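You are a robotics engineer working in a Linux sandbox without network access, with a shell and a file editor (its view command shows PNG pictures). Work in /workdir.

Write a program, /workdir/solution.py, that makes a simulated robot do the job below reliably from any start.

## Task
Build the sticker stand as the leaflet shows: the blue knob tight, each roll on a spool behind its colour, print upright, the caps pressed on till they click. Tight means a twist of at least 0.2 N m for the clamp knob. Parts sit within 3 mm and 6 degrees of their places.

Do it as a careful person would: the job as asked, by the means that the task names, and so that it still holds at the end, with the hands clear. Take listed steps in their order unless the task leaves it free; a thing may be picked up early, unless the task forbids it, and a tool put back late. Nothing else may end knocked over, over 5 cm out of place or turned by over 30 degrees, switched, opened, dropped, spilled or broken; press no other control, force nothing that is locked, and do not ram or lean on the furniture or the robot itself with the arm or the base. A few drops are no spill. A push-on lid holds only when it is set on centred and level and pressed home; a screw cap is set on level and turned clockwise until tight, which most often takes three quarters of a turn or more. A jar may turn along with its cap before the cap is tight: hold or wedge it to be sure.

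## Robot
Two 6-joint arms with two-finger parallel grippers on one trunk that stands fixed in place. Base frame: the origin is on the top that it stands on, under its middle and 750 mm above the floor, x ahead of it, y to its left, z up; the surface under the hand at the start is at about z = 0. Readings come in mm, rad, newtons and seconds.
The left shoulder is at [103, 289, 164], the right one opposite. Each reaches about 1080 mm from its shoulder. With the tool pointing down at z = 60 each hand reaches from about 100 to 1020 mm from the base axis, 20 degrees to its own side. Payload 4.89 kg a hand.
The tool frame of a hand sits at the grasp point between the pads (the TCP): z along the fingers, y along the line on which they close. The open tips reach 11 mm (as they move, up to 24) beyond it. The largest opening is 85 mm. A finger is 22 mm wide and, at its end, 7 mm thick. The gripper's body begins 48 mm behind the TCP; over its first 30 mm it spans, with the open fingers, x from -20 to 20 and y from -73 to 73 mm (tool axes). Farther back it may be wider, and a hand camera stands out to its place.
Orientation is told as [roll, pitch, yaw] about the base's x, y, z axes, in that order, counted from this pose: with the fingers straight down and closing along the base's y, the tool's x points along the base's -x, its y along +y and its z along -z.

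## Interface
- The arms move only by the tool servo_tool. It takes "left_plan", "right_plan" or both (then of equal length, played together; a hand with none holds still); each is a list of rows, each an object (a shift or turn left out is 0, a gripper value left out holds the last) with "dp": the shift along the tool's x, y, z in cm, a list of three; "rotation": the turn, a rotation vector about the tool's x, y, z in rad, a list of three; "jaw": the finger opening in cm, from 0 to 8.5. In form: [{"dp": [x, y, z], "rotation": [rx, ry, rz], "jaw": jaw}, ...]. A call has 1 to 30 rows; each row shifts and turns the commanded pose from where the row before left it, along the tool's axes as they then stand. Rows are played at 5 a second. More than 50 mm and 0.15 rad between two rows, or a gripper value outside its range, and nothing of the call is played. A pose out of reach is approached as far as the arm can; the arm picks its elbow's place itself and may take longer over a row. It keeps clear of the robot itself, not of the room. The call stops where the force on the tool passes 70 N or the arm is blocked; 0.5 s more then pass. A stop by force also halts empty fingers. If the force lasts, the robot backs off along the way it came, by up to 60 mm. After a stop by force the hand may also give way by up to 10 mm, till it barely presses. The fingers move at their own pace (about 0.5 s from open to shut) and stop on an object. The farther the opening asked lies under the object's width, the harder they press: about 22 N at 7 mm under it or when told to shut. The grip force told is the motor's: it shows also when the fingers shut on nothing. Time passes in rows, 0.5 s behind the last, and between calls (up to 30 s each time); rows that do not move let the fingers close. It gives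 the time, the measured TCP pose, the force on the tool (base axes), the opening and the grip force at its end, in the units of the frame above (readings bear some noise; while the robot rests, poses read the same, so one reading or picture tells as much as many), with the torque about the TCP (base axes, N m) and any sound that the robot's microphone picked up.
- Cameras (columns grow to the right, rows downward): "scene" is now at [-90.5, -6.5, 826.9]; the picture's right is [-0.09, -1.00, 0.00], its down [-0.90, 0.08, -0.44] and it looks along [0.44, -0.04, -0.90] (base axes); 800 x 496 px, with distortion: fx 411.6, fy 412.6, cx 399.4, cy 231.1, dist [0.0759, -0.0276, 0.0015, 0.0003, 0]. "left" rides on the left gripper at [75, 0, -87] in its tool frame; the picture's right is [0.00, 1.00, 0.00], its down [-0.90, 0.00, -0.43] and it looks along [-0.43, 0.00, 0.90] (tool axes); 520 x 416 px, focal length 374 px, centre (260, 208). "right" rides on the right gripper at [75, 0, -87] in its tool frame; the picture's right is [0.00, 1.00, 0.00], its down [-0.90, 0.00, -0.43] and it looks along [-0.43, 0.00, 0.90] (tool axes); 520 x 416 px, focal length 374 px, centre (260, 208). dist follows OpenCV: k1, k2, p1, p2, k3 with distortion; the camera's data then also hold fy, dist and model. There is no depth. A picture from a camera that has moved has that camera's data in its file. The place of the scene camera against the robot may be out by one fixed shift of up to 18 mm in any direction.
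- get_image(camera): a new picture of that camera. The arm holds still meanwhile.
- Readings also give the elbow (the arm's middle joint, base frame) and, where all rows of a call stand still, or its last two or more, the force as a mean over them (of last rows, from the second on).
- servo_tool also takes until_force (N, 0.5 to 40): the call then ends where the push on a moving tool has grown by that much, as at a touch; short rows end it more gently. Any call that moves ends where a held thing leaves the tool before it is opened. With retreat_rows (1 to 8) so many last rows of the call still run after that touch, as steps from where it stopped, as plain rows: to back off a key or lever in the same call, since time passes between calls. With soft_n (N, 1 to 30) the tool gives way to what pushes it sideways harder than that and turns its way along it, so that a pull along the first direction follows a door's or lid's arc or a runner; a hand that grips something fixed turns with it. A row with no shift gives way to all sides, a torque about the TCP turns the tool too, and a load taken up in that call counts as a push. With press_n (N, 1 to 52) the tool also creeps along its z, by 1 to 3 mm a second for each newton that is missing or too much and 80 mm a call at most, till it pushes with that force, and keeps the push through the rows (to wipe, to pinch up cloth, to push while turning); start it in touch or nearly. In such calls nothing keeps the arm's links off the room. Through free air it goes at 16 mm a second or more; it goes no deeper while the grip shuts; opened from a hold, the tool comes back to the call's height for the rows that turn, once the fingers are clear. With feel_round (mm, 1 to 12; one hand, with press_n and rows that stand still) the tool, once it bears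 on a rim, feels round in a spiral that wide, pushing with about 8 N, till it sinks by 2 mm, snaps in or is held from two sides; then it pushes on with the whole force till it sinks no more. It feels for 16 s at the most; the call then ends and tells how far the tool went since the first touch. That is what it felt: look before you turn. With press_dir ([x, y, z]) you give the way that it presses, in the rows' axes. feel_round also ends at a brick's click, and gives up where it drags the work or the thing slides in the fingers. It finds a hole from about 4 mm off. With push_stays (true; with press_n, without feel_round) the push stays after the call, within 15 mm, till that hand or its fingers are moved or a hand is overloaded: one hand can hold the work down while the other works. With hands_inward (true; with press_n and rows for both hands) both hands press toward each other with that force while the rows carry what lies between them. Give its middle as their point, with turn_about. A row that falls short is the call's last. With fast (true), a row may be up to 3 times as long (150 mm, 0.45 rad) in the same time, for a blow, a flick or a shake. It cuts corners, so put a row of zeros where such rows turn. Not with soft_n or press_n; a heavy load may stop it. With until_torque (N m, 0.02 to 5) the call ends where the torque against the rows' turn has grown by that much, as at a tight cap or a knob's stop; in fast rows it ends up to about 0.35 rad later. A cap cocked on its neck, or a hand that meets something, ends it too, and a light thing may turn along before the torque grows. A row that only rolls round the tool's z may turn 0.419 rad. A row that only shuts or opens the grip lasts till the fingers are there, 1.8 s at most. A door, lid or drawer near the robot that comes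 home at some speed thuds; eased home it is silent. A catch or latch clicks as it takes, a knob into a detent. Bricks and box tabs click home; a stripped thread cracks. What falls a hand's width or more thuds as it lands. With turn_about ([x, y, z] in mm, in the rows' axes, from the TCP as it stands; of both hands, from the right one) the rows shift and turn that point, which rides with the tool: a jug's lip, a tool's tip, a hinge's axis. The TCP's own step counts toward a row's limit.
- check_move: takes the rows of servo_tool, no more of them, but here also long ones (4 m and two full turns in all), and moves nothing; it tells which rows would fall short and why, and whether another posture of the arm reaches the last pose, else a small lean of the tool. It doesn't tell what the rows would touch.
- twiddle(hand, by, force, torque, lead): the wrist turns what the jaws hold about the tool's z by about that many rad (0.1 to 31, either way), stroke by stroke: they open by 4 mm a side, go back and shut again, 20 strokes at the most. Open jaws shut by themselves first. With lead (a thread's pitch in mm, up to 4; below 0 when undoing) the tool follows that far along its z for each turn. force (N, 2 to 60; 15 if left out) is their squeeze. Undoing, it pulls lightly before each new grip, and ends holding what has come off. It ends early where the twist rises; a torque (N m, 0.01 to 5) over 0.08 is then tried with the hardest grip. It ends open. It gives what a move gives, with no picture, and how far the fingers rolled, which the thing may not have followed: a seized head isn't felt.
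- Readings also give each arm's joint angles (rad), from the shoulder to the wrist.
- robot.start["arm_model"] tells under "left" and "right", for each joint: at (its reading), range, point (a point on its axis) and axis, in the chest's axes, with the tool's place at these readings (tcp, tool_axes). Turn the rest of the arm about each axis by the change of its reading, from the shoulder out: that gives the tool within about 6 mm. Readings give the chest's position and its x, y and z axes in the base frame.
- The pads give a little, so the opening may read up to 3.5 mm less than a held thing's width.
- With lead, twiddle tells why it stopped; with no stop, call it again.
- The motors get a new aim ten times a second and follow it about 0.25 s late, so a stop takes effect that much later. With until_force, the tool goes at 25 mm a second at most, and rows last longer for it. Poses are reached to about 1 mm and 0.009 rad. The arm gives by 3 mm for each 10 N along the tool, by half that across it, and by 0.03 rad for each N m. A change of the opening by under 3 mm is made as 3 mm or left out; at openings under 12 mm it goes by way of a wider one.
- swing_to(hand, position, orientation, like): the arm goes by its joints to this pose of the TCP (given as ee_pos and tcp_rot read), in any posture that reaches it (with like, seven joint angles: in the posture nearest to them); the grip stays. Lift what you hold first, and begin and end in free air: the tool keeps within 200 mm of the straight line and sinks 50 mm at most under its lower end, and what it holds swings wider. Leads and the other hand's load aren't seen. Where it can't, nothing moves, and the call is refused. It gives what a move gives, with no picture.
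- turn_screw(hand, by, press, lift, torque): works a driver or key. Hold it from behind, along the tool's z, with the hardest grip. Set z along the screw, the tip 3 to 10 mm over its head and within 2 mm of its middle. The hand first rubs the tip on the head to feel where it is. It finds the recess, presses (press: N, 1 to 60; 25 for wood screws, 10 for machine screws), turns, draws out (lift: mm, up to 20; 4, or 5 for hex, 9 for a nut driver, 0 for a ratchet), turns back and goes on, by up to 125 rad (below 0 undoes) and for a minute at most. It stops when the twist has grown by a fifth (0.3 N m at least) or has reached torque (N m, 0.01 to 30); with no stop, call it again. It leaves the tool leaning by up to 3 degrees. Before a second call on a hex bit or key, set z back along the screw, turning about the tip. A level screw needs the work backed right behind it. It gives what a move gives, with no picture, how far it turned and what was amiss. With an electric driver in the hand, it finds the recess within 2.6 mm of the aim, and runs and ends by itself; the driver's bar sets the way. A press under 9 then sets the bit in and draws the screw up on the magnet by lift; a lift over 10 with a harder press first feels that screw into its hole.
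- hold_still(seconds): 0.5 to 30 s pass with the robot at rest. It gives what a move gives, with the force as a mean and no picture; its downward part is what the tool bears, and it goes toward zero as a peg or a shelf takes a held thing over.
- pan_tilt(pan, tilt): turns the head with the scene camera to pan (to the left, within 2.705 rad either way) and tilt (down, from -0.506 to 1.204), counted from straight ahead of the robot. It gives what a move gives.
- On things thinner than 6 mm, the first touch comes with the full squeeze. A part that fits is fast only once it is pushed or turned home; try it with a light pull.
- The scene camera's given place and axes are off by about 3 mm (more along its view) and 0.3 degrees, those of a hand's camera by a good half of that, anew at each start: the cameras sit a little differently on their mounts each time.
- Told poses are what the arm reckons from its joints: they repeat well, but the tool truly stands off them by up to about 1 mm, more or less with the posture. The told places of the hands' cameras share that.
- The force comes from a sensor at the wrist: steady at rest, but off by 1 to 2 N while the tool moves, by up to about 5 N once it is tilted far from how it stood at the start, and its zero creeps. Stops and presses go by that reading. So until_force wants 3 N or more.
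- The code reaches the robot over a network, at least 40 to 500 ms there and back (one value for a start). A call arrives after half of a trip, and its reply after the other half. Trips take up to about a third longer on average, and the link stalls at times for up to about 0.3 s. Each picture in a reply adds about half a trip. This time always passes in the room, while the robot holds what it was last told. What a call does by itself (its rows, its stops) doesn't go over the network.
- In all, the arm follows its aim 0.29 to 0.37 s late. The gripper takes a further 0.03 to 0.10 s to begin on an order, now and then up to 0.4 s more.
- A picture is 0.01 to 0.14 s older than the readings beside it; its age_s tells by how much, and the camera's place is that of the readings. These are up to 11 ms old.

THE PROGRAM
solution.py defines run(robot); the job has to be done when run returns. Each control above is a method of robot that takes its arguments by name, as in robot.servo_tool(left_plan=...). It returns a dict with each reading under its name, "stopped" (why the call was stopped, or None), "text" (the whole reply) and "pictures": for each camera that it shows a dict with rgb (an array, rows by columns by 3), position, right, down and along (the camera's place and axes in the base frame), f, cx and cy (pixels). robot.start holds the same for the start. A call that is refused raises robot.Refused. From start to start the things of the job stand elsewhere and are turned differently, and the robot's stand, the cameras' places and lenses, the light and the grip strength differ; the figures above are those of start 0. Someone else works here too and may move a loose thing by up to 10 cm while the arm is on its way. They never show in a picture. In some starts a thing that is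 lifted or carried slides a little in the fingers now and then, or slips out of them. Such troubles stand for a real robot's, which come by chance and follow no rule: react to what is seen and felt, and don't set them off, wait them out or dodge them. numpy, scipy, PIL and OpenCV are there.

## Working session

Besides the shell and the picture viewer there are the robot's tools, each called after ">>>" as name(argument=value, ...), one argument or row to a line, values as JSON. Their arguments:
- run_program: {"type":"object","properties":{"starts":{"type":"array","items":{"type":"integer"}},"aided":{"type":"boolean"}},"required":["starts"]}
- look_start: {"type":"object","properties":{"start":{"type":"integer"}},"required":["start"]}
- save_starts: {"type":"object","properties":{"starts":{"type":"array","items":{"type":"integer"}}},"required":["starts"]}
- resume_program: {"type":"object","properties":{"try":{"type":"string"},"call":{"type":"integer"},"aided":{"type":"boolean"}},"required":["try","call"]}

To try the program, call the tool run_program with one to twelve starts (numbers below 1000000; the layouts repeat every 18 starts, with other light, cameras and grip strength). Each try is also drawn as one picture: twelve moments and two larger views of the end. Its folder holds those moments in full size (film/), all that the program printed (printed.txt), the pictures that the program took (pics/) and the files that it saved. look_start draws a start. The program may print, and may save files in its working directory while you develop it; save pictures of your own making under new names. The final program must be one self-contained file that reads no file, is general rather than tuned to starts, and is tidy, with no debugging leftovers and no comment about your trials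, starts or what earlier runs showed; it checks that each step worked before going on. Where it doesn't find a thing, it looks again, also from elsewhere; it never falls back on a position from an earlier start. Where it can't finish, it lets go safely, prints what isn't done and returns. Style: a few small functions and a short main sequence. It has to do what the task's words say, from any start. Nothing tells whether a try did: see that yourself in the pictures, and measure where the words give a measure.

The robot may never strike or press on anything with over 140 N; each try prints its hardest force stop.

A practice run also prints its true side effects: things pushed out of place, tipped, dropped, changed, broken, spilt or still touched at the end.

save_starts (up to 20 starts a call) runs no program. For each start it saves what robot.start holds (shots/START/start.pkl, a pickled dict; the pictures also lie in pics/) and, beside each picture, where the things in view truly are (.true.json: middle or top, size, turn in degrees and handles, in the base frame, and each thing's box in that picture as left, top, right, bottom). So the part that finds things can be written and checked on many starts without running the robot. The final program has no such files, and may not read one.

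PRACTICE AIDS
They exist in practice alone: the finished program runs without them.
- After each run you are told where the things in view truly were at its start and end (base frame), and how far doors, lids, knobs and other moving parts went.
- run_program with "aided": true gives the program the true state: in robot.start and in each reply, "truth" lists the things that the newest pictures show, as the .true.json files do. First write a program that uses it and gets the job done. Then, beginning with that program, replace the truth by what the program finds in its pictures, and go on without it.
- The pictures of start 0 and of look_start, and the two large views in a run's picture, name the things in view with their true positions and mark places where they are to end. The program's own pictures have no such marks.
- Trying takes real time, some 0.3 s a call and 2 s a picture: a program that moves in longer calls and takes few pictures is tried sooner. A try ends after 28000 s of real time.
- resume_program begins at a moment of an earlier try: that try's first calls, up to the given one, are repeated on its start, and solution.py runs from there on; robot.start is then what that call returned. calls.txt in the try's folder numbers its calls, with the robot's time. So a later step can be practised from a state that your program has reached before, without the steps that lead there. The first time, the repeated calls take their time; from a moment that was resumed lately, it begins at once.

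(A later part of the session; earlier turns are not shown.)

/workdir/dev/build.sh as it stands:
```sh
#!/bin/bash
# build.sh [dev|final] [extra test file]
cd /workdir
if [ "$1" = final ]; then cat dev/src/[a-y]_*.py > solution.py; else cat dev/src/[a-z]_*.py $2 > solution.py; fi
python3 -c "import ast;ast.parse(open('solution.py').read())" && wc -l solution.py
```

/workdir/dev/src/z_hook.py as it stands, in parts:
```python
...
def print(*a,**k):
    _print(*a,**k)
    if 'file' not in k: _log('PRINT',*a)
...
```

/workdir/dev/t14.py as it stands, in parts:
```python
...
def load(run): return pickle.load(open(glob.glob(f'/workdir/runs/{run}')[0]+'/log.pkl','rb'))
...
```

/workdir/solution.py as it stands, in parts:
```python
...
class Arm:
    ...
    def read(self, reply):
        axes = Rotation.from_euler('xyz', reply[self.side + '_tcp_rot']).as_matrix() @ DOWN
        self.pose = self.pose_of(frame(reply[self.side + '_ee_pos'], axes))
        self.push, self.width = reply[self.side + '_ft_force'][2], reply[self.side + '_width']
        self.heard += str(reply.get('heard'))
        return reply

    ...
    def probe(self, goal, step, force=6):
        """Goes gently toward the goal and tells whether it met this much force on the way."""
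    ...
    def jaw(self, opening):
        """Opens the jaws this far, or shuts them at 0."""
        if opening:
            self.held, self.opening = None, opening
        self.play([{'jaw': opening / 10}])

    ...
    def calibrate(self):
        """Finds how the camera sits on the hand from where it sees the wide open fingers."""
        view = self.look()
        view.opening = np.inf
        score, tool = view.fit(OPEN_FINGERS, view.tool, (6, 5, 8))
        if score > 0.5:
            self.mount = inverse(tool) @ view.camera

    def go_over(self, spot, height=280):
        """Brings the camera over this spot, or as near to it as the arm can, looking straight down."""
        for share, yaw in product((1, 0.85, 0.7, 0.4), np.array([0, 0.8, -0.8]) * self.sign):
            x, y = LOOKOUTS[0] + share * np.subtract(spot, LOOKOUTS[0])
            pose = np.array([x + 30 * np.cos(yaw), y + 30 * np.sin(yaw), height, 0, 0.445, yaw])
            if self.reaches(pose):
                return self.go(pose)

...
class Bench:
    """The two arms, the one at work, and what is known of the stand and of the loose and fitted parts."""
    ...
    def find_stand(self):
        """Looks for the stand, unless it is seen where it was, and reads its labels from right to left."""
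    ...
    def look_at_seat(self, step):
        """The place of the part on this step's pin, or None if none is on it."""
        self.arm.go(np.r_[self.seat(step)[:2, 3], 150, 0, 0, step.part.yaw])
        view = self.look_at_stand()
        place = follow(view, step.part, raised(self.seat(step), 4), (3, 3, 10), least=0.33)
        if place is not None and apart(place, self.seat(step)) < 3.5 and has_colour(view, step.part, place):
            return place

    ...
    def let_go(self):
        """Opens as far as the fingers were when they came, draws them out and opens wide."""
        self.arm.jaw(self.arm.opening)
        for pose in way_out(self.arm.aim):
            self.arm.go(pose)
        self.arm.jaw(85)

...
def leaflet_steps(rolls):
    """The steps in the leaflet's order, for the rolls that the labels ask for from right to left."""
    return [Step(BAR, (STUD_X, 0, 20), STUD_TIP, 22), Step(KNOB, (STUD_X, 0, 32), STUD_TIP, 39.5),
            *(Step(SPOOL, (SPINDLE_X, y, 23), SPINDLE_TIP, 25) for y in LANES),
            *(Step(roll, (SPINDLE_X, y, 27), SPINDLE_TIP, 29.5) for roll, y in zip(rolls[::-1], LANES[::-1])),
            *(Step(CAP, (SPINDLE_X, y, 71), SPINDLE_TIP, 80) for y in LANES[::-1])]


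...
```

>>> run_program(
  starts=[2001,3314,4527,5740,6953,8166,9379,10592,11805,13018,14231,15444],
)

```text
start 2001: the program ran to its end; ended at 626 s after 362 calls; force stops 0; side effects: none; picture: runs/037_start2001/film.png
truly, at the start (base frame, mm): roll spool middle [360.0, 200.0, 32.0], turned -90.0 degrees; red sticker roll middle [365.0, -370.0, 28.0], turned -90.0 degrees; roll spool middle [235.0, 205.0, 32.0], turned -90.0 degrees; yellow sticker roll middle [298.0, -270.0, 28.0], turned 154.0 degrees; roll spool middle [300.0, 310.0, 32.0], turned -90.0 degrees; green sticker roll middle [394.0, -277.0, 28.0], turned 110.0 degrees; guide bar middle [188.0, -40.0, 34.0], turned -90.0 degrees; spindle cap middle [200.0, -275.0, 19.0], turned -90.0 degrees; spindle cap middle [205.0, -350.0, 19.0], turned -90.0 degrees; spindle cap middle [295.0, -347.0, 19.0], turned -107.0 degrees; clamp knob middle [200.0, 295.0, 17.0], turned -90.0 degrees; leaflet middle [545.0, -40.0, 133.0], turned -90.0 degrees; sticker stand base middle [320.0, -40.0, 45.0], turned -90.0 degrees; sticker kit board middle [295.0, -40.0, 19.0], turned -90.0 degrees
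truly, at the end (base frame, mm): roll spool middle [355.0, -141.0, 47.0], turned -90.0 degrees; red sticker roll middle [355.0, 58.0, 47.0], turned -90.0 degrees; roll spool middle [355.0, -40.0, 47.0], turned -90.0 degrees; yellow sticker roll middle [355.0, -41.0, 47.0], turned 154.0 degrees; roll spool middle [355.0, 59.0, 47.0], turned -99.0 degrees; green sticker roll middle [355.0, -141.0, 47.0], turned 110.0 degrees; guide bar middle [264.0, -41.0, 46.0], turned -90.0 degrees; spindle cap middle [354.0, 60.0, 81.0], turned -90.0 degrees; spindle cap middle [355.0, -140.0, 81.0], turned -70.0 degrees; spindle cap middle [354.0, -40.0, 81.0], turned -108.0 degrees; clamp knob middle [264.0, -41.0, 41.0], turned -117.0 degrees; leaflet middle [545.0, -40.0, 133.0], turned -90.0 degrees; sticker stand base middle [319.0, -40.0, 45.0], turned -90.0 degrees; sticker kit board middle [295.0, -40.0, 19.0], turned -90.0 degrees
spool: it is not where it was
The sticker stand is built.

start 3314: the program ran to its end; ended at 612 s after 335 calls; force stops 0; side effects: none; picture: runs/037_start3314/film.png
truly, at the start (base frame, mm): roll spool middle [360.0, 200.0, 32.0], turned -90.0 degrees; red sticker roll middle [365.0, -370.0, 28.0], turned -90.0 degrees; roll spool middle [235.0, 205.0, 32.0], turned -90.0 degrees; yellow sticker roll middle [303.0, -259.0, 28.0], turned -2.0 degrees; roll spool middle [300.0, 310.0, 32.0], turned -90.0 degrees; green sticker roll middle [397.0, -275.0, 28.0], turned 134.0 degrees; guide bar middle [188.0, -40.0, 34.0], turned -90.0 degrees; spindle cap middle [200.0, -275.0, 19.0], turned -90.0 degrees; spindle cap middle [205.0, -350.0, 19.0], turned -90.0 degrees; spindle cap middle [280.0, -365.0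, 19.0], turned -90.0 degrees; clamp knob middle [200.0, 295.0, 17.0], turned -90.0 degrees; leaflet middle [545.0, -40.0, 133.0], turned -90.0 degrees; sticker stand base middle [320.0, -40.0, 45.0], turned -90.0 degrees; sticker kit board middle [295.0, -40.0, 19.0], turned -90.0 degrees
truly, at the end (base frame, mm): roll spool middle [356.0, -140.0, 47.0], turned -90.0 degrees; red sticker roll middle [356.0, 60.0, 47.0], turned -90.0 degrees; roll spool middle [355.0, -40.0, 47.0], turned -90.0 degrees; yellow sticker roll middle [356.0, -41.0, 47.0], turned -1.0 degrees; roll spool middle [356.0, 60.0, 47.0], turned -90.0 degrees; green sticker roll middle [356.0, -141.0, 47.0], turned 134.0 degrees; guide bar middle [266.0, -41.0, 46.0], turned -90.0 degrees; spindle cap middle [355.0, 60.0, 81.0], turned -90.0 degrees; spindle cap middle [355.0, -140.0, 81.0], turned -68.0 degrees; spindle cap middle [355.0, -40.0, 81.0], turned -90.0 degrees; clamp knob middle [265.0, -41.0, 41.0], turned -112.0 degrees; leaflet middle [545.0, -40.0, 133.0], turned -90.0 degrees; sticker stand base middle [320.0, -41.0, 45.0], turned -90.0 degrees; sticker kit board middle [295.0, -40.0, 19.0], turned -90.0 degrees
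The sticker stand is built.

start 4527: the program ran to its end; ended at 682 s after 390 calls; force stops 0; side effects: none; picture: runs/037_start4527/film.png
truly, at the start (base frame, mm): roll spool middle [360.0, 200.0, 32.0], turned -90.0 degrees; red sticker roll middle [365.0, -370.0, 28.0], turned -90.0 degrees; roll spool middle [235.0, 205.0, 32.0], turned -90.0 degrees; yellow sticker roll middle [285.0, -275.0, 28.0], turned -90.0 degrees; roll spool middle [300.0, 310.0, 32.0], turned -90.0 degrees; green sticker roll middle [380.0, -275.0, 28.0], turned -90.0 degrees; guide bar middle [188.0, -40.0, 34.0], turned -90.0 degrees; spindle cap middle [200.0, -275.0, 19.0], turned -90.0 degrees; spindle cap middle [205.0, -350.0, 19.0], turned -90.0 degrees; spindle cap middle [280.0, -365.0, 19.0], turned -90.0 degrees; clamp knob middle [200.0, 295.0, 17.0], turned -90.0 degrees; leaflet middle [545.0, -40.0, 133.0], turned -90.0 degrees; sticker stand base middle [320.0, -40.0, 45.0], turned -90.0 degrees; sticker kit board middle [295.0, -40.0, 19.0], turned -90.0 degrees
truly, at the end (base frame, mm): roll spool middle [355.0, -140.0, 47.0], turned -90.0 degrees; red sticker roll middle [355.0, 60.0, 47.0], turned -90.0 degrees; roll spool middle [356.0, -40.0, 47.0], turned -90.0 degrees; yellow sticker roll middle [355.0, -40.0, 47.0], turned -92.0 degrees; roll spool middle [355.0, 60.0, 47.0], turned -90.0 degrees; green sticker roll middle [356.0, -140.0, 47.0], turned -90.0 degrees; guide bar middle [265.0, -40.0, 46.0], turned -90.0 degrees; spindle cap middle [355.0, 60.0, 81.0], turned -90.0 degrees; spindle cap middle [355.0, -40.0, 81.0], turned -68.0 degrees; spindle cap middle [355.0, -140.0, 81.0], turned -88.0 degrees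; clamp knob middle [265.0, -40.0, 41.0], turned -118.0 degrees; leaflet middle [545.0, -40.0, 133.0], turned -90.0 degrees; sticker stand base middle [320.0, -40.0, 45.0], turned -90.0 degrees; sticker kit board middle [295.0, -40.0, 19.0], turned -90.0 degrees
yellow roll: it slipped out of the fingers
cap: it is not where it was
The sticker stand is built.

start 5740: the program ran to its end; ended at 784 s after 339 calls; force stops 0; side effects: none; picture: runs/037_start5740/film.png
truly, at the start (base frame, mm): roll spool middle [360.0, 200.0, 32.0], turned -90.0 degrees; red sticker roll middle [377.0, -366.0, 28.0], turned 35.0 degrees; roll spool middle [235.0, 205.0, 32.0], turned -90.0 degrees; yellow sticker roll middle [285.0, -275.0, 28.0], turned -90.0 degrees; roll spool middle [300.0, 310.0, 32.0], turned -90.0 degrees; green sticker roll middle [380.0, -275.0, 28.0], turned -90.0 degrees; guide bar middle [105.0, -6.0, 26.0], turned -94.0 degrees; spindle cap middle [200.0, -275.0, 19.0], turned -90.0 degrees; spindle cap middle [280.0, -365.0, 19.0], turned -90.0 degrees
truly, at the end (base frame, mm): roll spool middle [356.0, -140.0, 47.0], turned -90.0 degrees; red sticker roll middle [356.0, 60.0, 47.0], turned 34.0 degrees; roll spool middle [355.0, -40.0, 47.0], turned -90.0 degrees; yellow sticker roll middle [356.0, -41.0, 47.0], turned -90.0 degrees; roll spool middle [355.0, 60.0, 47.0], turned -90.0 degrees; green sticker roll middle [356.0, -140.0, 47.0], turned -90.0 degrees; guide bar middle [266.0, -41.0, 46.0], turned -90.0 degrees; spindle cap middle [355.0, 59.0, 81.0], turned -90.0 degrees; spindle cap middle [355.0, -141.0, 81.0], turned -69.0 degrees; spindle cap middle [355.0, -41.0, 81.0], turned -91.0 degrees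; clamp knob middle [265.0, -41.0, 41.0], turned -109.0 degrees; leaflet middle [545.0, -40.0, 133.0], turned -90.0 degrees; sticker stand base middle [320.0, -41.0, 45.0], turned -90.0 degrees; sticker kit board middle [295.0, -40.0, 19.0], turned -90.0 degrees
The sticker stand is built.

start 6953: the program ran to its end; ended at 671 s after 359 calls; force stops 0; side effects: none; picture: runs/037_start6953/film.png
truly, at the start (base frame, mm): roll spool middle [360.0, 200.0, 32.0], turned -90.0 degrees; red sticker roll middle [365.0, -370.0, 28.0], turned -90.0 degrees; roll spool middle [235.0, 205.0, 32.0], turned -90.0 degrees; yellow sticker roll middle [285.0, -275.0, 28.0], turned -90.0 degrees; roll spool middle [300.0, 310.0, 32.0], turned -90.0 degrees; green sticker roll middle [380.0, -275.0, 28.0], turned -90.0 degrees; guide bar middle [133.0, 26.0, 32.0], turned 105.0 degrees; spindle cap middle [200.0, -275.0, 19.0], turned -90.0 degrees; spindle cap middle [205.0, -350.0, 19.0], turned -90.0 degrees; spindle cap middle [280.0, -365.0, 19.0], turned -90.0 degrees; leaflet middle [549.0, -21.0, 133.0], turned -91.0 degrees; sticker stand base middle [320.0, -40.0, 45.0], turned -90.0 degrees; sticker kit board middle [295.0, -40.0, 19.0], turned -90.0 degrees
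truly, at the end (base frame, mm): roll spool middle [355.0, -140.0, 47.0], turned -90.0 degrees; red sticker roll middle [356.0, 61.0, 47.0], turned -90.0 degrees; roll spool middle [355.0, -40.0, 47.0], turned -90.0 degrees; yellow sticker roll middle [355.0, -39.0, 47.0], turned -89.0 degrees; roll spool middle [355.0, 60.0, 47.0], turned -89.0 degrees; green sticker roll middle [355.0, -140.0, 47.0], turned -89.0 degrees; guide bar middle [264.0, -39.0, 46.0], turned 90.0 degrees; spindle cap middle [355.0, 60.0, 81.0], turned -90.0 degrees; spindle cap middle [355.0, -140.0, 81.0], turned -68.0 degrees; spindle cap middle [355.0, -40.0, 81.0], turned -90.0 degrees; clamp knob middle [265.0, -40.0, 41.0], turned -168.0 degrees; leaflet middle [549.0, -21.0, 133.0], turned -91.0 degrees; sticker stand base middle [320.0, -40.0, 45.0], turned -90.0 degrees; sticker kit board middle [295.0, -40.0, 19.0], turned -90.0 degrees
guide bar: it slipped out of the fingers
The sticker stand is built.

start 8166: the program ran to its end; ended at 720 s after 383 calls; force stops 0; side effects: none; picture: runs/037_start8166/film.png
truly, at the start (base frame, mm): roll spool middle [360.0, 150.0, 32.0], turned -90.0 degrees; red sticker roll middle [365.0, -420.0, 28.0], turned -90.0 degrees; roll spool middle [235.0, 155.0, 32.0], turned -90.0 degrees; yellow sticker roll middle [285.0, -325.0, 28.0], turned -90.0 degrees; roll spool middle [300.0, 260.0, 32.0], turned -90.0 degrees; green sticker roll middle [380.0, -325.0, 28.0], turned -90.0 degrees; guide bar middle [188.0, -90.0, 34.0], turned -90.0 degrees; spindle cap middle [200.0, -325.0, 19.0], turned -90.0 degrees; spindle cap middle [205.0, -400.0, 19.0], turned -90.0 degrees; spindle cap middle [280.0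, -415.0, 19.0], turned -90.0 degrees; clamp knob middle [200.0, 245.0, 17.0], turned -90.0 degrees; leaflet middle [545.0, -90.0, 133.0], turned -90.0 degrees; sticker stand base middle [320.0, -90.0, 45.0], turned -90.0 degrees; sticker kit board middle [295.0, -90.0, 19.0], turned -90.0 degrees
truly, at the end (base frame, mm): roll spool middle [356.0, -190.0, 47.0], turned -90.0 degrees; red sticker roll middle [356.0, 10.0, 47.0], turned -90.0 degrees; roll spool middle [355.0, -90.0, 47.0], turned -90.0 degrees; yellow sticker roll middle [356.0, -90.0, 47.0], turned -90.0 degrees; roll spool middle [355.0, 10.0, 47.0], turned -90.0 degrees; green sticker roll middle [356.0, -190.0, 47.0], turned -90.0 degrees; guide bar middle [266.0, -90.0, 46.0], turned -90.0 degrees; spindle cap middle [355.0, 10.0, 81.0], turned -90.0 degrees; spindle cap middle [355.0, -190.0, 81.0], turned 44.0 degrees; spindle cap middle [355.0, -90.0, 81.0], turned -90.0 degrees; clamp knob middle [265.0, -90.0, 41.0], turned -104.0 degrees; leaflet middle [545.0, -90.0, 133.0], turned -90.0 degrees; sticker stand base middle [320.0, -90.0, 45.0], turned -90.0 degrees; sticker kit board middle [295.0, -90.0, 19.0], turned -90.0 degrees
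green roll: it is not where it was
The sticker stand is built.

start 9379: the program ran to its end; ended at 600 s after 334 calls; force stops 0; side effects: none; picture: runs/037_start9379/film.png
truly, at the start (base frame, mm): roll spool middle [360.0, 200.0, 32.0], turned -90.0 degrees; red sticker roll middle [365.0, -370.0, 28.0], turned -90.0 degrees; roll spool middle [235.0, 205.0, 32.0], turned -90.0 degrees; yellow sticker roll middle [285.0, -275.0, 28.0], turned -90.0 degrees; roll spool middle [300.0, 310.0, 32.0], turned -90.0 degrees; green sticker roll middle [380.0, -275.0, 28.0], turned -90.0 degrees; guide bar middle [188.0, -40.0, 34.0], turned -90.0 degrees; spindle cap middle [200.0, -275.0, 19.0], turned -90.0 degrees; spindle cap middle [205.0, -350.0, 19.0], turned -90.0 degrees; spindle cap middle [280.0, -365.0, 19.0], turned -90.0 degrees; clamp knob middle [200.0, 295.0, 17.0], turned -90.0 degrees; leaflet middle [545.0, -40.0, 133.0], turned -90.0 degrees; sticker stand base middle [320.0, -40.0, 45.0], turned -90.0 degrees; sticker kit board middle [295.0, -40.0, 19.0], turned -90.0 degrees
truly, at the end (base frame, mm): roll spool middle [355.0, -141.0, 47.0], turned -90.0 degrees; red sticker roll middle [355.0, 60.0, 47.0], turned -90.0 degrees; roll spool middle [355.0, -40.0, 47.0], turned -90.0 degrees; yellow sticker roll middle [355.0, -40.0, 47.0], turned -90.0 degrees; roll spool middle [355.0, 60.0, 47.0], turned -90.0 degrees; green sticker roll middle [356.0, -140.0, 47.0], turned -90.0 degrees; guide bar middle [266.0, -41.0, 46.0], turned -90.0 degrees; spindle cap middle [355.0, 60.0, 81.0], turned -90.0 degrees; spindle cap middle [355.0, -140.0, 81.0], turned -68.0 degrees; spindle cap middle [355.0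, -40.0, 81.0], turned -90.0 degrees; clamp knob middle [265.0, -41.0, 41.0], turned -124.0 degrees; leaflet middle [545.0, -40.0, 133.0], turned -90.0 degrees; sticker stand base middle [320.0, -40.0, 45.0], turned -90.0 degrees; sticker kit board middle [295.0, -40.0, 19.0], turned -90.0 degrees
The sticker stand is built.

start 10592: the program ran to its end; ended at 699 s after 366 calls; force stops 0; side effects: none; picture: runs/037_start10592/film.png
truly, at the start (base frame, mm): roll spool middle [360.0, 200.0, 32.0], turned -90.0 degrees; red sticker roll middle [365.0, -370.0, 28.0], turned -90.0 degrees; roll spool middle [235.0, 205.0, 32.0], turned -90.0 degrees; yellow sticker roll middle [285.0, -275.0, 28.0], turned -90.0 degrees; roll spool middle [300.0, 310.0, 32.0], turned -90.0 degrees; green sticker roll middle [380.0, -275.0, 28.0], turned -90.0 degrees; guide bar middle [188.0, -40.0, 34.0], turned -90.0 degrees; spindle cap middle [200.0, -275.0, 19.0], turned -90.0 degrees; spindle cap middle [205.0, -350.0, 19.0], turned -90.0 degrees; spindle cap middle [280.0, -365.0, 19.0], turned -90.0 degrees; clamp knob middle [200.0, 295.0, 17.0], turned -90.0 degrees; leaflet middle [545.0, -40.0, 133.0], turned -90.0 degrees; sticker stand base middle [320.0, -40.0, 45.0], turned -90.0 degrees; sticker kit board middle [295.0, -40.0, 19.0], turned -90.0 degrees
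truly, at the end (base frame, mm): roll spool middle [355.0, -140.0, 47.0], turned -90.0 degrees; red sticker roll middle [355.0, 60.0, 47.0], turned -90.0 degrees; roll spool middle [355.0, -41.0, 47.0], turned -90.0 degrees; yellow sticker roll middle [355.0, -41.0, 47.0], turned -90.0 degrees; roll spool middle [354.0, 59.0, 47.0], turned -92.0 degrees; green sticker roll middle [355.0, -141.0, 47.0], turned -90.0 degrees; guide bar middle [265.0, -41.0, 46.0], turned -90.0 degrees; spindle cap middle [355.0, 59.0, 81.0], turned -102.0 degrees; spindle cap middle [355.0, -141.0, 81.0], turned -68.0 degrees; spindle cap middle [355.0, -41.0, 81.0], turned -90.0 degrees; clamp knob middle [265.0, -41.0, 41.0], turned -110.0 degrees; leaflet middle [545.0, -40.0, 133.0], turned -90.0 degrees; sticker stand base middle [320.0, -41.0, 45.0], turned -90.0 degrees; sticker kit board middle [295.0, -40.0, 19.0], turned -90.0 degrees
cap: it is not where it was
The sticker stand is built.

start 11805: the program ran to its end; ended at 633 s after 407 calls; force stops 0; side effects: none; picture: runs/037_start11805/film.png
truly, at the start (base frame, mm): roll spool middle [360.0, 150.0, 32.0], turned -90.0 degrees; red sticker roll middle [370.0, -436.0, 28.0], turned -2.0 degrees; roll spool middle [235.0, 155.0, 32.0], turned -90.0 degrees; yellow sticker roll middle [285.0, -325.0, 28.0], turned -90.0 degrees; roll spool middle [300.0, 260.0, 32.0], turned -90.0 degrees; green sticker roll middle [380.0, -325.0, 28.0], turned -90.0 degrees; guide bar middle [188.0, -90.0, 34.0], turned -90.0 degrees; spindle cap middle [200.0, -325.0, 19.0], turned -90.0 degrees; spindle cap middle [205.0, -400.0, 19.0], turned -90.0 degrees; spindle cap middle [289.0, -414.0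, 19.0], turned 52.0 degrees; clamp knob middle [194.0, 237.0, 17.0], turned -4.0 degrees; leaflet middle [545.0, -90.0, 133.0], turned -90.0 degrees; sticker stand base middle [320.0, -90.0, 45.0], turned -90.0 degrees; sticker kit board middle [295.0, -90.0, 19.0], turned -90.0 degrees
truly, at the end (base frame, mm): roll spool middle [356.0, -190.0, 47.0], turned -90.0 degrees; red sticker roll middle [355.0, 10.0, 47.0], turned -2.0 degrees; roll spool middle [355.0, -90.0, 47.0], turned -95.0 degrees; yellow sticker roll middle [355.0, -91.0, 47.0], turned -90.0 degrees; roll spool middle [355.0, 10.0, 47.0], turned -90.0 degrees; green sticker roll middle [356.0, -190.0, 47.0], turned -90.0 degrees; guide bar middle [265.0, -91.0, 46.0], turned -90.0 degrees; spindle cap middle [355.0, 10.0, 81.0], turned -90.0 degrees; spindle cap middle [355.0, -190.0, 81.0], turned 44.0 degrees; spindle cap middle [355.0, -90.0, 81.0], turned 52.0 degrees; clamp knob middle [265.0, -90.0, 41.0], turned -28.0 degrees; leaflet middle [545.0, -90.0, 133.0], turned -90.0 degrees; sticker stand base middle [320.0, -90.0, 45.0], turned -90.0 degrees; sticker kit board middle [295.0, -90.0, 19.0], turned -90.0 degrees
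The sticker stand is built.

start 13018: the program ran to its end; ended at 644 s after 387 calls; force stops 0; side effects: none; picture: runs/037_start13018/film.png
truly, at the start (base frame, mm): roll spool middle [360.0, 150.0, 32.0], turned -90.0 degrees; red sticker roll middle [351.0, -408.0, 28.0], turned 2.0 degrees; roll spool middle [235.0, 155.0, 32.0], turned -90.0 degrees; yellow sticker roll middle [285.0, -325.0, 28.0], turned -90.0 degrees; roll spool middle [300.0, 260.0, 32.0], turned -90.0 degrees; green sticker roll middle [380.0, -325.0, 28.0], turned -90.0 degrees; guide bar middle [110.0, -62.0, 26.0], turned -92.0 degrees; spindle cap middle [200.0, -325.0, 19.0], turned -90.0 degrees; clamp knob middle [200.0, 245.0, 17.0], turned -90.0 degrees
truly, at the end (base frame, mm): roll spool middle [356.0, -191.0, 47.0], turned -90.0 degrees; red sticker roll middle [356.0, 9.0, 47.0], turned -26.0 degrees; roll spool middle [356.0, -90.0, 47.0], turned -90.0 degrees; yellow sticker roll middle [355.0, -90.0, 47.0], turned -90.0 degrees; roll spool middle [355.0, 9.0, 47.0], turned -90.0 degrees; green sticker roll middle [356.0, -191.0, 47.0], turned -90.0 degrees; guide bar middle [266.0, -91.0, 46.0], turned -90.0 degrees; spindle cap middle [355.0, 10.0, 81.0], turned -90.0 degrees; spindle cap middle [355.0, -190.0, 81.0], turned 44.0 degrees; spindle cap middle [355.0, -90.0, 81.0], turned -90.0 degrees; clamp knob middle [265.0, -91.0, 41.0], turned -110.0 degrees; leaflet middle [545.0, -90.0, 133.0], turned -90.0 degrees; sticker stand base middle [320.0, -91.0, 45.0], turned -90.0 degrees; sticker kit board middle [295.0, -90.0, 19.0], turned -90.0 degrees
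red roll: it slipped out of the fingers
The sticker stand is built.

start 14231: the program ran to its end; ended at 661 s after 357 calls; force stops 0; side effects: none; picture: runs/037_start14231/film.png
truly, at the start (base frame, mm): roll spool middle [360.0, 200.0, 32.0], turned -90.0 degrees; red sticker roll middle [365.0, -370.0, 28.0], turned -90.0 degrees; roll spool middle [235.0, 205.0, 32.0], turned -90.0 degrees; yellow sticker roll middle [302.0, -267.0, 28.0], turned -64.0 degrees; roll spool middle [300.0, 310.0, 32.0], turned -90.0 degrees; green sticker roll middle [380.0, -275.0, 28.0], turned -90.0 degrees; guide bar middle [188.0, -40.0, 34.0], turned -90.0 degrees; spindle cap middle [200.0, -275.0, 19.0], turned -90.0 degrees; spindle cap middle [280.0, -365.0, 19.0], turned -90.0 degrees; clamp knob middle [200.0, 295.0, 17.0], turned -90.0 degrees
truly, at the end (base frame, mm): roll spool middle [356.0, -140.0, 47.0], turned -90.0 degrees; red sticker roll middle [355.0, 60.0, 47.0], turned -90.0 degrees; roll spool middle [356.0, -40.0, 47.0], turned -90.0 degrees; yellow sticker roll middle [357.0, -41.0, 47.0], turned -64.0 degrees; roll spool middle [356.0, 59.0, 47.0], turned -90.0 degrees; green sticker roll middle [356.0, -141.0, 47.0], turned -90.0 degrees; guide bar middle [266.0, -41.0, 46.0], turned -90.0 degrees; spindle cap middle [355.0, 60.0, 81.0], turned -97.0 degrees; spindle cap middle [356.0, -140.0, 81.0], turned -69.0 degrees; spindle cap middle [356.0, -40.0, 81.0], turned -90.0 degrees; clamp knob middle [266.0, -40.0, 41.0], turned -123.0 degrees; leaflet middle [549.0, -53.0, 133.0], turned -89.0 degrees; sticker stand base middle [321.0, -40.0, 45.0], turned -90.0 degrees; sticker kit board middle [295.0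, -40.0, 19.0], turned -90.0 degrees
guide bar: it slipped out of the fingers
The sticker stand is built.

start 15444: the program ran to its end; ended at 636 s after 340 calls; force stops 0; side effects: none; picture: runs/037_start15444/film.png
truly, at the start (base frame, mm): roll spool middle [360.0, 200.0, 32.0], turned -90.0 degrees; red sticker roll middle [365.0, -370.0, 28.0], turned -90.0 degrees; roll spool middle [235.0, 205.0, 32.0], turned -90.0 degrees; yellow sticker roll middle [285.0, -275.0, 28.0], turned -90.0 degrees; roll spool middle [300.0, 310.0, 32.0], turned -90.0 degrees; green sticker roll middle [380.0, -275.0, 28.0], turned -90.0 degrees; guide bar middle [188.0, -40.0, 34.0], turned -90.0 degrees; spindle cap middle [200.0, -275.0, 19.0], turned -90.0 degrees; spindle cap middle [205.0, -350.0, 19.0], turned -90.0 degrees; spindle cap middle [280.0, -365.0, 19.0], turned -90.0 degrees; clamp knob middle [200.0, 295.0, 17.0], turned -90.0 degrees; leaflet middle [545.0, -40.0, 133.0], turned -90.0 degrees; sticker stand base middle [320.0, -40.0, 45.0], turned -90.0 degrees; sticker kit board middle [295.0, -40.0, 19.0], turned -90.0 degrees
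truly, at the end (base frame, mm): roll spool middle [355.0, -140.0, 47.0], turned -89.0 degrees; red sticker roll middle [354.0, 59.0, 47.0], turned -90.0 degrees; roll spool middle [355.0, -40.0, 47.0], turned -90.0 degrees; yellow sticker roll middle [354.0, -40.0, 47.0], turned -90.0 degrees; roll spool middle [355.0, 60.0, 47.0], turned -89.0 degrees; green sticker roll middle [355.0, -140.0, 47.0], turned -90.0 degrees; guide bar middle [265.0, -41.0, 46.0], turned -90.0 degrees; spindle cap middle [354.0, 60.0, 81.0], turned -90.0 degrees; spindle cap middle [355.0, -140.0, 81.0], turned -72.0 degrees; spindle cap middle [355.0, -40.0, 81.0], turned -90.0 degrees; clamp knob middle [265.0, -40.0, 41.0], turned -124.0 degrees; leaflet middle [545.0, -40.0, 133.0], turned -90.0 degrees; sticker stand base middle [320.0, -40.0, 45.0], turned -90.0 degrees; sticker kit board middle [295.0, -40.0, 19.0], turned -90.0 degrees
The sticker stand is built.
```

```bash
cd /workdir/dev; cat > t21.py <<'E'
import glob,json,sys,numpy as np,cv2
rows=[]
for d in sorted(glob.glob(f'/workdir/runs/{sys.argv[1]}_*'),key=lambda s:int(s.split('start')[1])):
    cams=[(f,json.load(open(f))) for f in sorted(glob.glob(d+'/pics/*.json'),key=lambda s:int(s.split('/')[-1].split('_')[0])) if 'scene' not in f and 'true' not in f]
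    cams=[(f,c) for f,c in cams if abs(c['position'][2]-237)<4 and abs(c['position'][0]-280)<6]
    last={}
    for f,c in cams: last[int(round(c['position'][1]/50))]=f
    ims=[cv2.imread(last[k].replace('.json','.png'))[::-1,::-1][150:330,170:350] for k in sorted(last,reverse=True)]
    im=np.hstack([cv2.resize((255*(i/255.)**.7).astype(np.uint8),(160,160)) for i in ims]); cv2.putText(im,d.split('start')[1],(2,14),0,.5,(0,255,255),1); rows.append(im)
cv2.imwrite('/tmp/m.png',np.vstack([np.hstack([np.pad(r,((0,4),(0,8),(0,0))) for r in rows[i:i+3]]) for i in range(0,len(rows),3)]))
E
python3 t21.py 037
```

```text
(no output)
```

View /tmp/m.png

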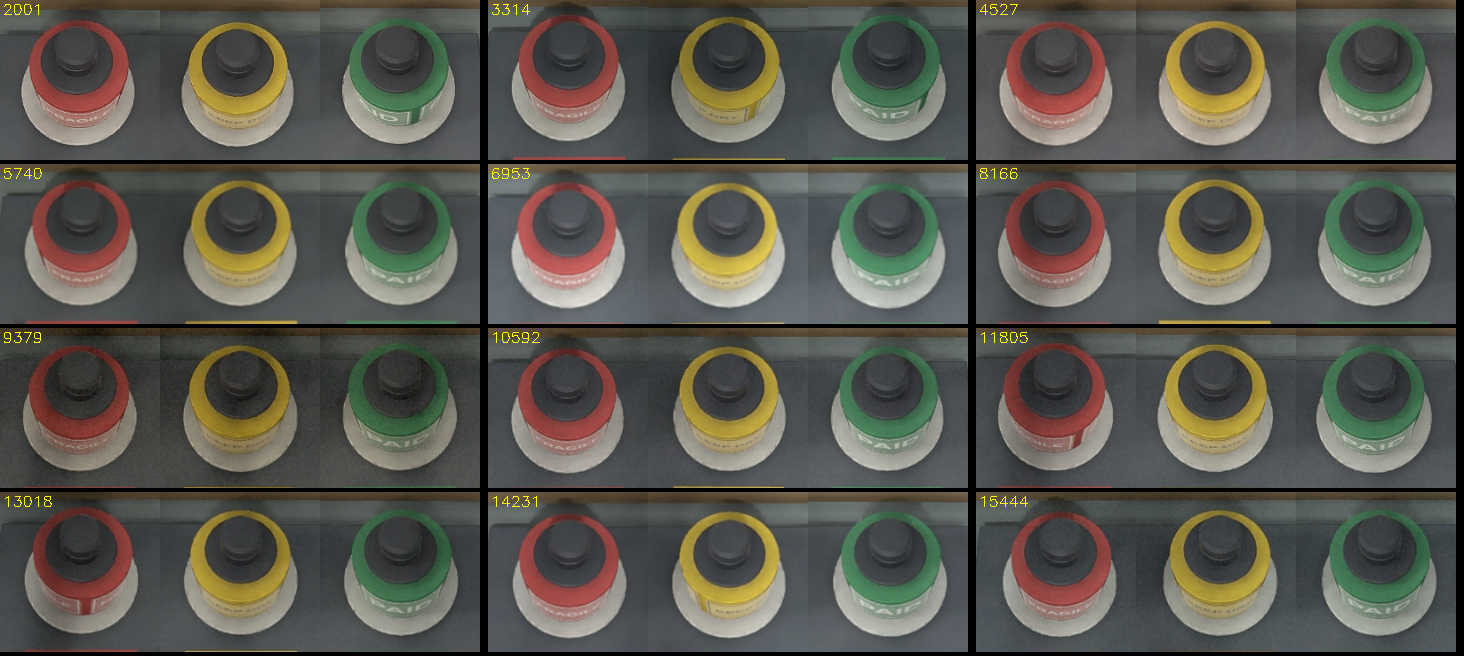

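```bash
cd /workdir/dev; cat > t22.py <<'E'
import glob,json,numpy as np,cv2
def cams(s):
    fs=sorted(glob.glob(f'/workdir/runs/037_start{s}/pics/*.json'),key=lambda s:int(s.split('/')[-1].split('_')[0]))
    return [(f.replace('.json','.png'),json.load(open(f))) for f in fs if 'scene' not in f and 'true' not in f]
def rd(f): return (255*(cv2.imread(f)[::-1,::-1]/255.)**.7).astype(np.uint8)
ims=[]
for s,y in ((13018,10),(4527,-40)):
    f=[f for f,c in cams(s) if abs(c['position'][2]-237)<4 and abs(c['position'][0]-280)<6 and abs(c['position'][1]-y)<8][-1]
    im=cv2.resize(rd(f)[215:311,200:320],(360,288),interpolation=cv2.INTER_CUBIC); cv2.putText(im,str(s),(2,14),0,.5,(0,255,255),1); ims.append(im)
ims+= [ims[0]*0]*2
for s in (2001,4527,8166,10592):
    C=cams(s)
    # a look from over the grip that is followed at once by a look for the stand
    for i in range(5,len(C)-3):
        a,b=C[i][1],C[i+1][1]
        if abs(a['position'][2]-222)<4 and b['position'][2]>300 and abs(b['position'][1])<4:
            prev=[k for k in range(i) if C[k][1]['position'][2]>300][-1]
            for k,n in ((prev,'before'),(i+3,'after')):
                im=cv2.resize(rd(C[k][0]),(360,288)); cv2.putText(im,f"{s} {n} {np.round(C[k][1]['position'][:2])}",(2,14),0,.5,(0,255,255),1); ims.append(im)
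cv2.imwrite('/tmp/m.png',np.vstack([np.hstack((ims[i:i+4]+[ims[0]*0]*4)[:4]) for i in range(0,len(ims),4)]))
E
python3 t22.py
```

```text
(no output)
```

View /tmp/m.png

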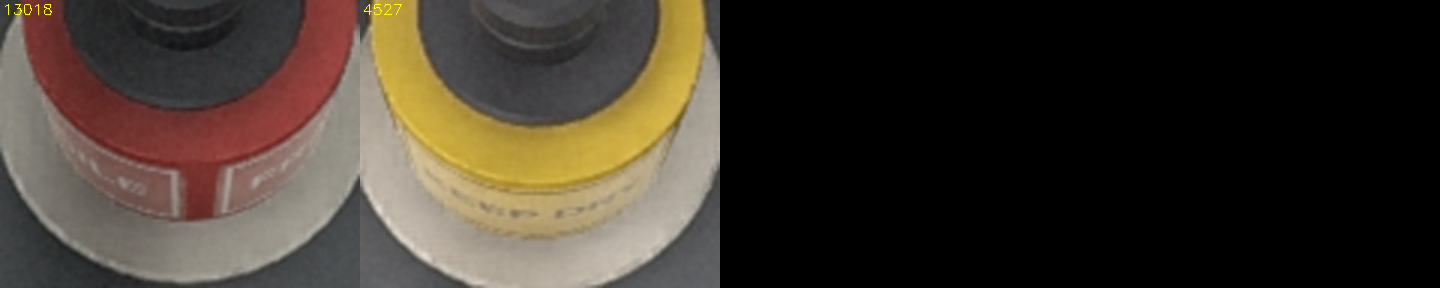

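```bash
cd /workdir/dev; cat > t22.py <<'E'
import glob,json,numpy as np,cv2,sys
def cams(s):
    fs=sorted(glob.glob(f'/workdir/runs/{sys.argv[1]}_start{s}/pics/*.json'),key=lambda s:int(s.split('/')[-1].split('_')[0]))
    return [(f.replace('.json','.png'),json.load(open(f))) for f in fs if 'scene' not in f and 'true' not in f]
def rd(f): return (255*(cv2.imread(f)[::-1,::-1]/255.)**.7).astype(np.uint8)
ims=[]
for s in sys.argv[2:]:
    C=cams(s); P=np.array([c['position'] for f,c in C])
    for i in range(8,len(C)-3):
        if np.hypot(P[i,0]-270,P[i,1])<8 and P[i,2]>300 and abs(P[i+1,2]-237)<5:
            prev=[k for k in range(i) if P[k,2]>300][-1]
            print(s,P[prev:i+4].round().astype(int).tolist())
            for k,n in ((prev,'before'),(i-1,'missed'),(i+2,'after')):
                im=cv2.resize(rd(C[k][0]),(250,200)); cv2.putText(im,f"{s} {n}",(2,14),0,.5,(0,255,255),1); ims.append(im)
cv2.imwrite('/tmp/m.png',np.vstack([np.hstack((ims[i:i+6]+[ims[0]*0]*6)[:6]) for i in range(0,len(ims),6)]))
E
python3 t22.py 037 2001 4527 8166 10592
```

```text
2001 [[300, 312, 391], [225, 309, 223], [225, 309, 138], [269, -1, 392], [280, 60, 238], [299, 310, 392], [349, 258, 252]]
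4527 [[286, -277, 389], [211, -275, 222], [211, -276, 129], [271, 0, 389], [282, -38, 237], [285, -275, 389], [286, -275, 249]]
4527 [[281, -366, 389], [205, -365, 222], [206, -365, 121], [271, 1, 388], [282, -39, 236], [281, -365, 390], [206, -350, 250]]
8166 [[379, -326, 390], [304, -324, 220], [305, -325, 128], [270, -1, 390], [280, -190, 237], [380, -325, 390], [334, -302, 250]]
10592 [[201, -275, 391], [125, -276, 222], [125, -275, 122], [268, 0, 390], [279, 59, 237], [198, -276, 390], [296, -283, 250]]
```

View /tmp/m.png

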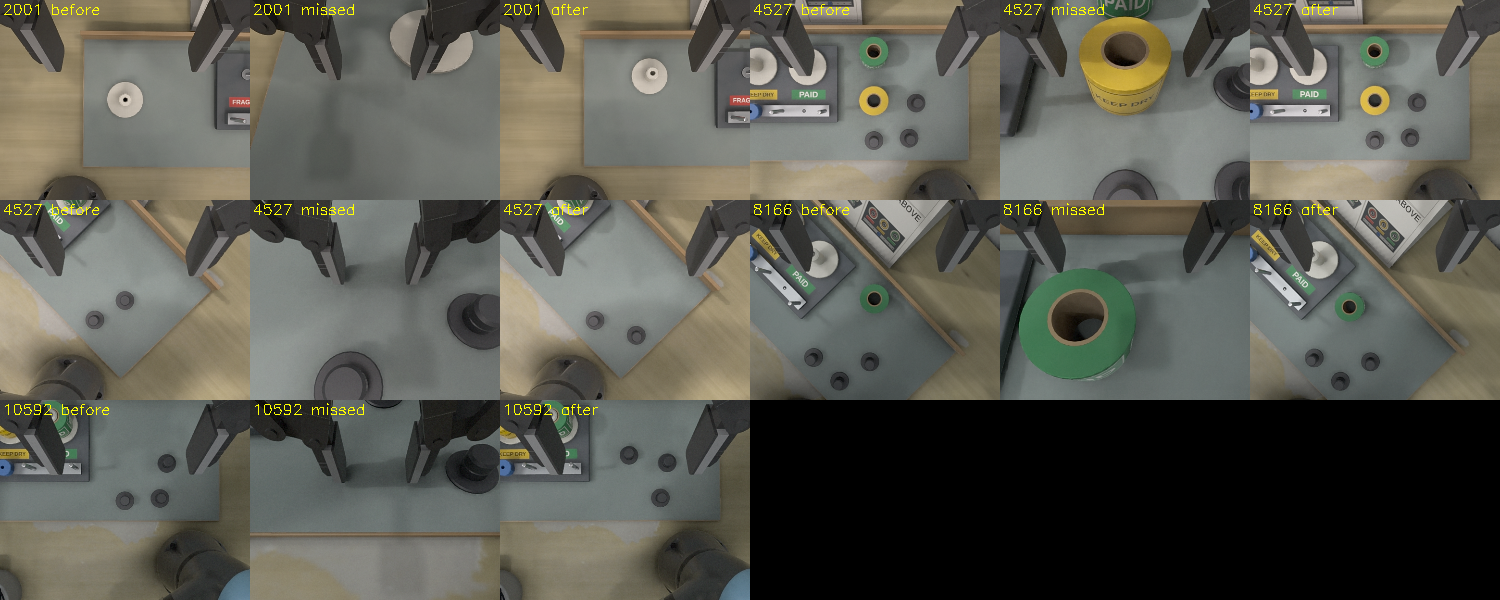

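```bash
cd /workdir; md5sum solution.py runs/037_start15444/solution.py; tail -2 runs/037_start15444/calls.txt; cat > /tmp/t.py <<'E'
def _test(robot):
    b=Bench(robot); a=b.arm
    a.go_over((270,0)); a.calibrate(); b.find_stand(); steps=leaflet_steps(list(b.words))
    for step in steps[8:]:
        p=b.look_at_seat(step); a.jaw(44); a.probe(np.r_[p[:2,3],71+27,0,0,0],step=10); a.jaw(0); z=a.pose[2]
        f0=robot.hold_still(seconds=0.5)['left_ft_force'][2]
        t=a.probe(a.aim+[0,0,8,0,0,0],step=1,force=4); r=robot.hold_still(seconds=0.5)
        _print('cap held',t,'rose',round(r['left_ee_pos'][2]-z,1),'pull',round(f0-r['left_ft_force'][2],1)); b.let_go()
    p=b.look_at_seat(steps[1]); a.jaw(54); a.probe(np.r_[p[:2,3],32+28,0,0,np.pi/2],step=10); a.jaw(0)
    r0=robot.hold_still(seconds=0.5); out=[]
    for _ in range(12):
        r=robot.servo_tool(left_plan=[{'rotation':[0,0,0.006]},{},{}])
        out.append((round(r['left_tcp_rot'][2]-r0['left_tcp_rot'][2],3),round(r['left_moment'][2]-r0['left_moment'][2],2)))
        if abs(out[-1][1])>0.28: break
    _print('knob turn (rad), twist (N m):',out); a.read(r); a.aim=a.pose; b.let_go()
E
dev/build.sh dev /tmp/t.py
```

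```text
32a9c5974d900e66a355722bfe2ef8c3  solution.py
32a9c5974d900e66a355722bfe2ef8c3  runs/037_start15444/solution.py
339 632.9 s get_image
340 635.9 s servo_tool
1096 solution.py
```

>>> resume_program(
  try="037_start15444",
  call=340,
)

```text
start 15444: the program ran to its end; ended at 710 s after 56 calls; force stops 0; side effects: none; picture: runs/038_start15444/film.png
truly, at the start (base frame, mm): roll spool middle [360.0, 200.0, 32.0], turned -90.0 degrees; red sticker roll middle [365.0, -370.0, 28.0], turned -90.0 degrees; roll spool middle [235.0, 205.0, 32.0], turned -90.0 degrees; yellow sticker roll middle [285.0, -275.0, 28.0], turned -90.0 degrees; roll spool middle [300.0, 310.0, 32.0], turned -90.0 degrees; green sticker roll middle [380.0, -275.0, 28.0], turned -90.0 degrees; guide bar middle [188.0, -40.0, 34.0], turned -90.0 degrees; spindle cap middle [200.0, -275.0, 19.0], turned -90.0 degrees; spindle cap middle [205.0, -350.0, 19.0], turned -90.0 degrees; spindle cap middle [280.0, -365.0, 19.0], turned -90.0 degrees; clamp knob middle [200.0, 295.0, 17.0], turned -90.0 degrees; leaflet middle [545.0, -40.0, 133.0], turned -90.0 degrees; sticker stand base middle [320.0, -40.0, 45.0], turned -90.0 degrees; sticker kit board middle [295.0, -40.0, 19.0], turned -90.0 degrees
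truly, at the end (base frame, mm): roll spool middle [355.0, -140.0, 47.0], turned -90.0 degrees; red sticker roll middle [354.0, 60.0, 47.0], turned -90.0 degrees; roll spool middle [355.0, -40.0, 47.0], turned -90.0 degrees; yellow sticker roll middle [354.0, -40.0, 47.0], turned -90.0 degrees; roll spool middle [355.0, 60.0, 47.0], turned -90.0 degrees; green sticker roll middle [355.0, -140.0, 47.0], turned -90.0 degrees; guide bar middle [265.0, -41.0, 46.0], turned -90.0 degrees; spindle cap middle [354.0, 60.0, 81.0], turned -90.0 degrees; spindle cap middle [355.0, -140.0, 81.0], turned -72.0 degrees; spindle cap middle [354.0, -40.0, 81.0], turned -90.0 degrees; clamp knob middle [264.0, -40.0, 41.0], turned -124.0 degrees; sticker stand base middle [319.0, -40.0, 45.0], turned -90.0 degrees; sticker kit board middle [295.0, -40.0, 19.0], turned -90.0 degrees; leaflet middle [545.0, -40.0, 133.0], turned -90.0 degrees
cap held True rose 0.0 pull 0.1
cap held True rose 0.0 pull 0.1
cap held True rose 0.0 pull 0.8
knob turn (rad), twist (N m): [(-0.002, 0.21), (-0.007, 0.3)]
```

```bash
cd /workdir; dev/build.sh final; md5sum solution.py
```

```text
1000 solution.py
32a9c5974d900e66a355722bfe2ef8c3  solution.py
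```

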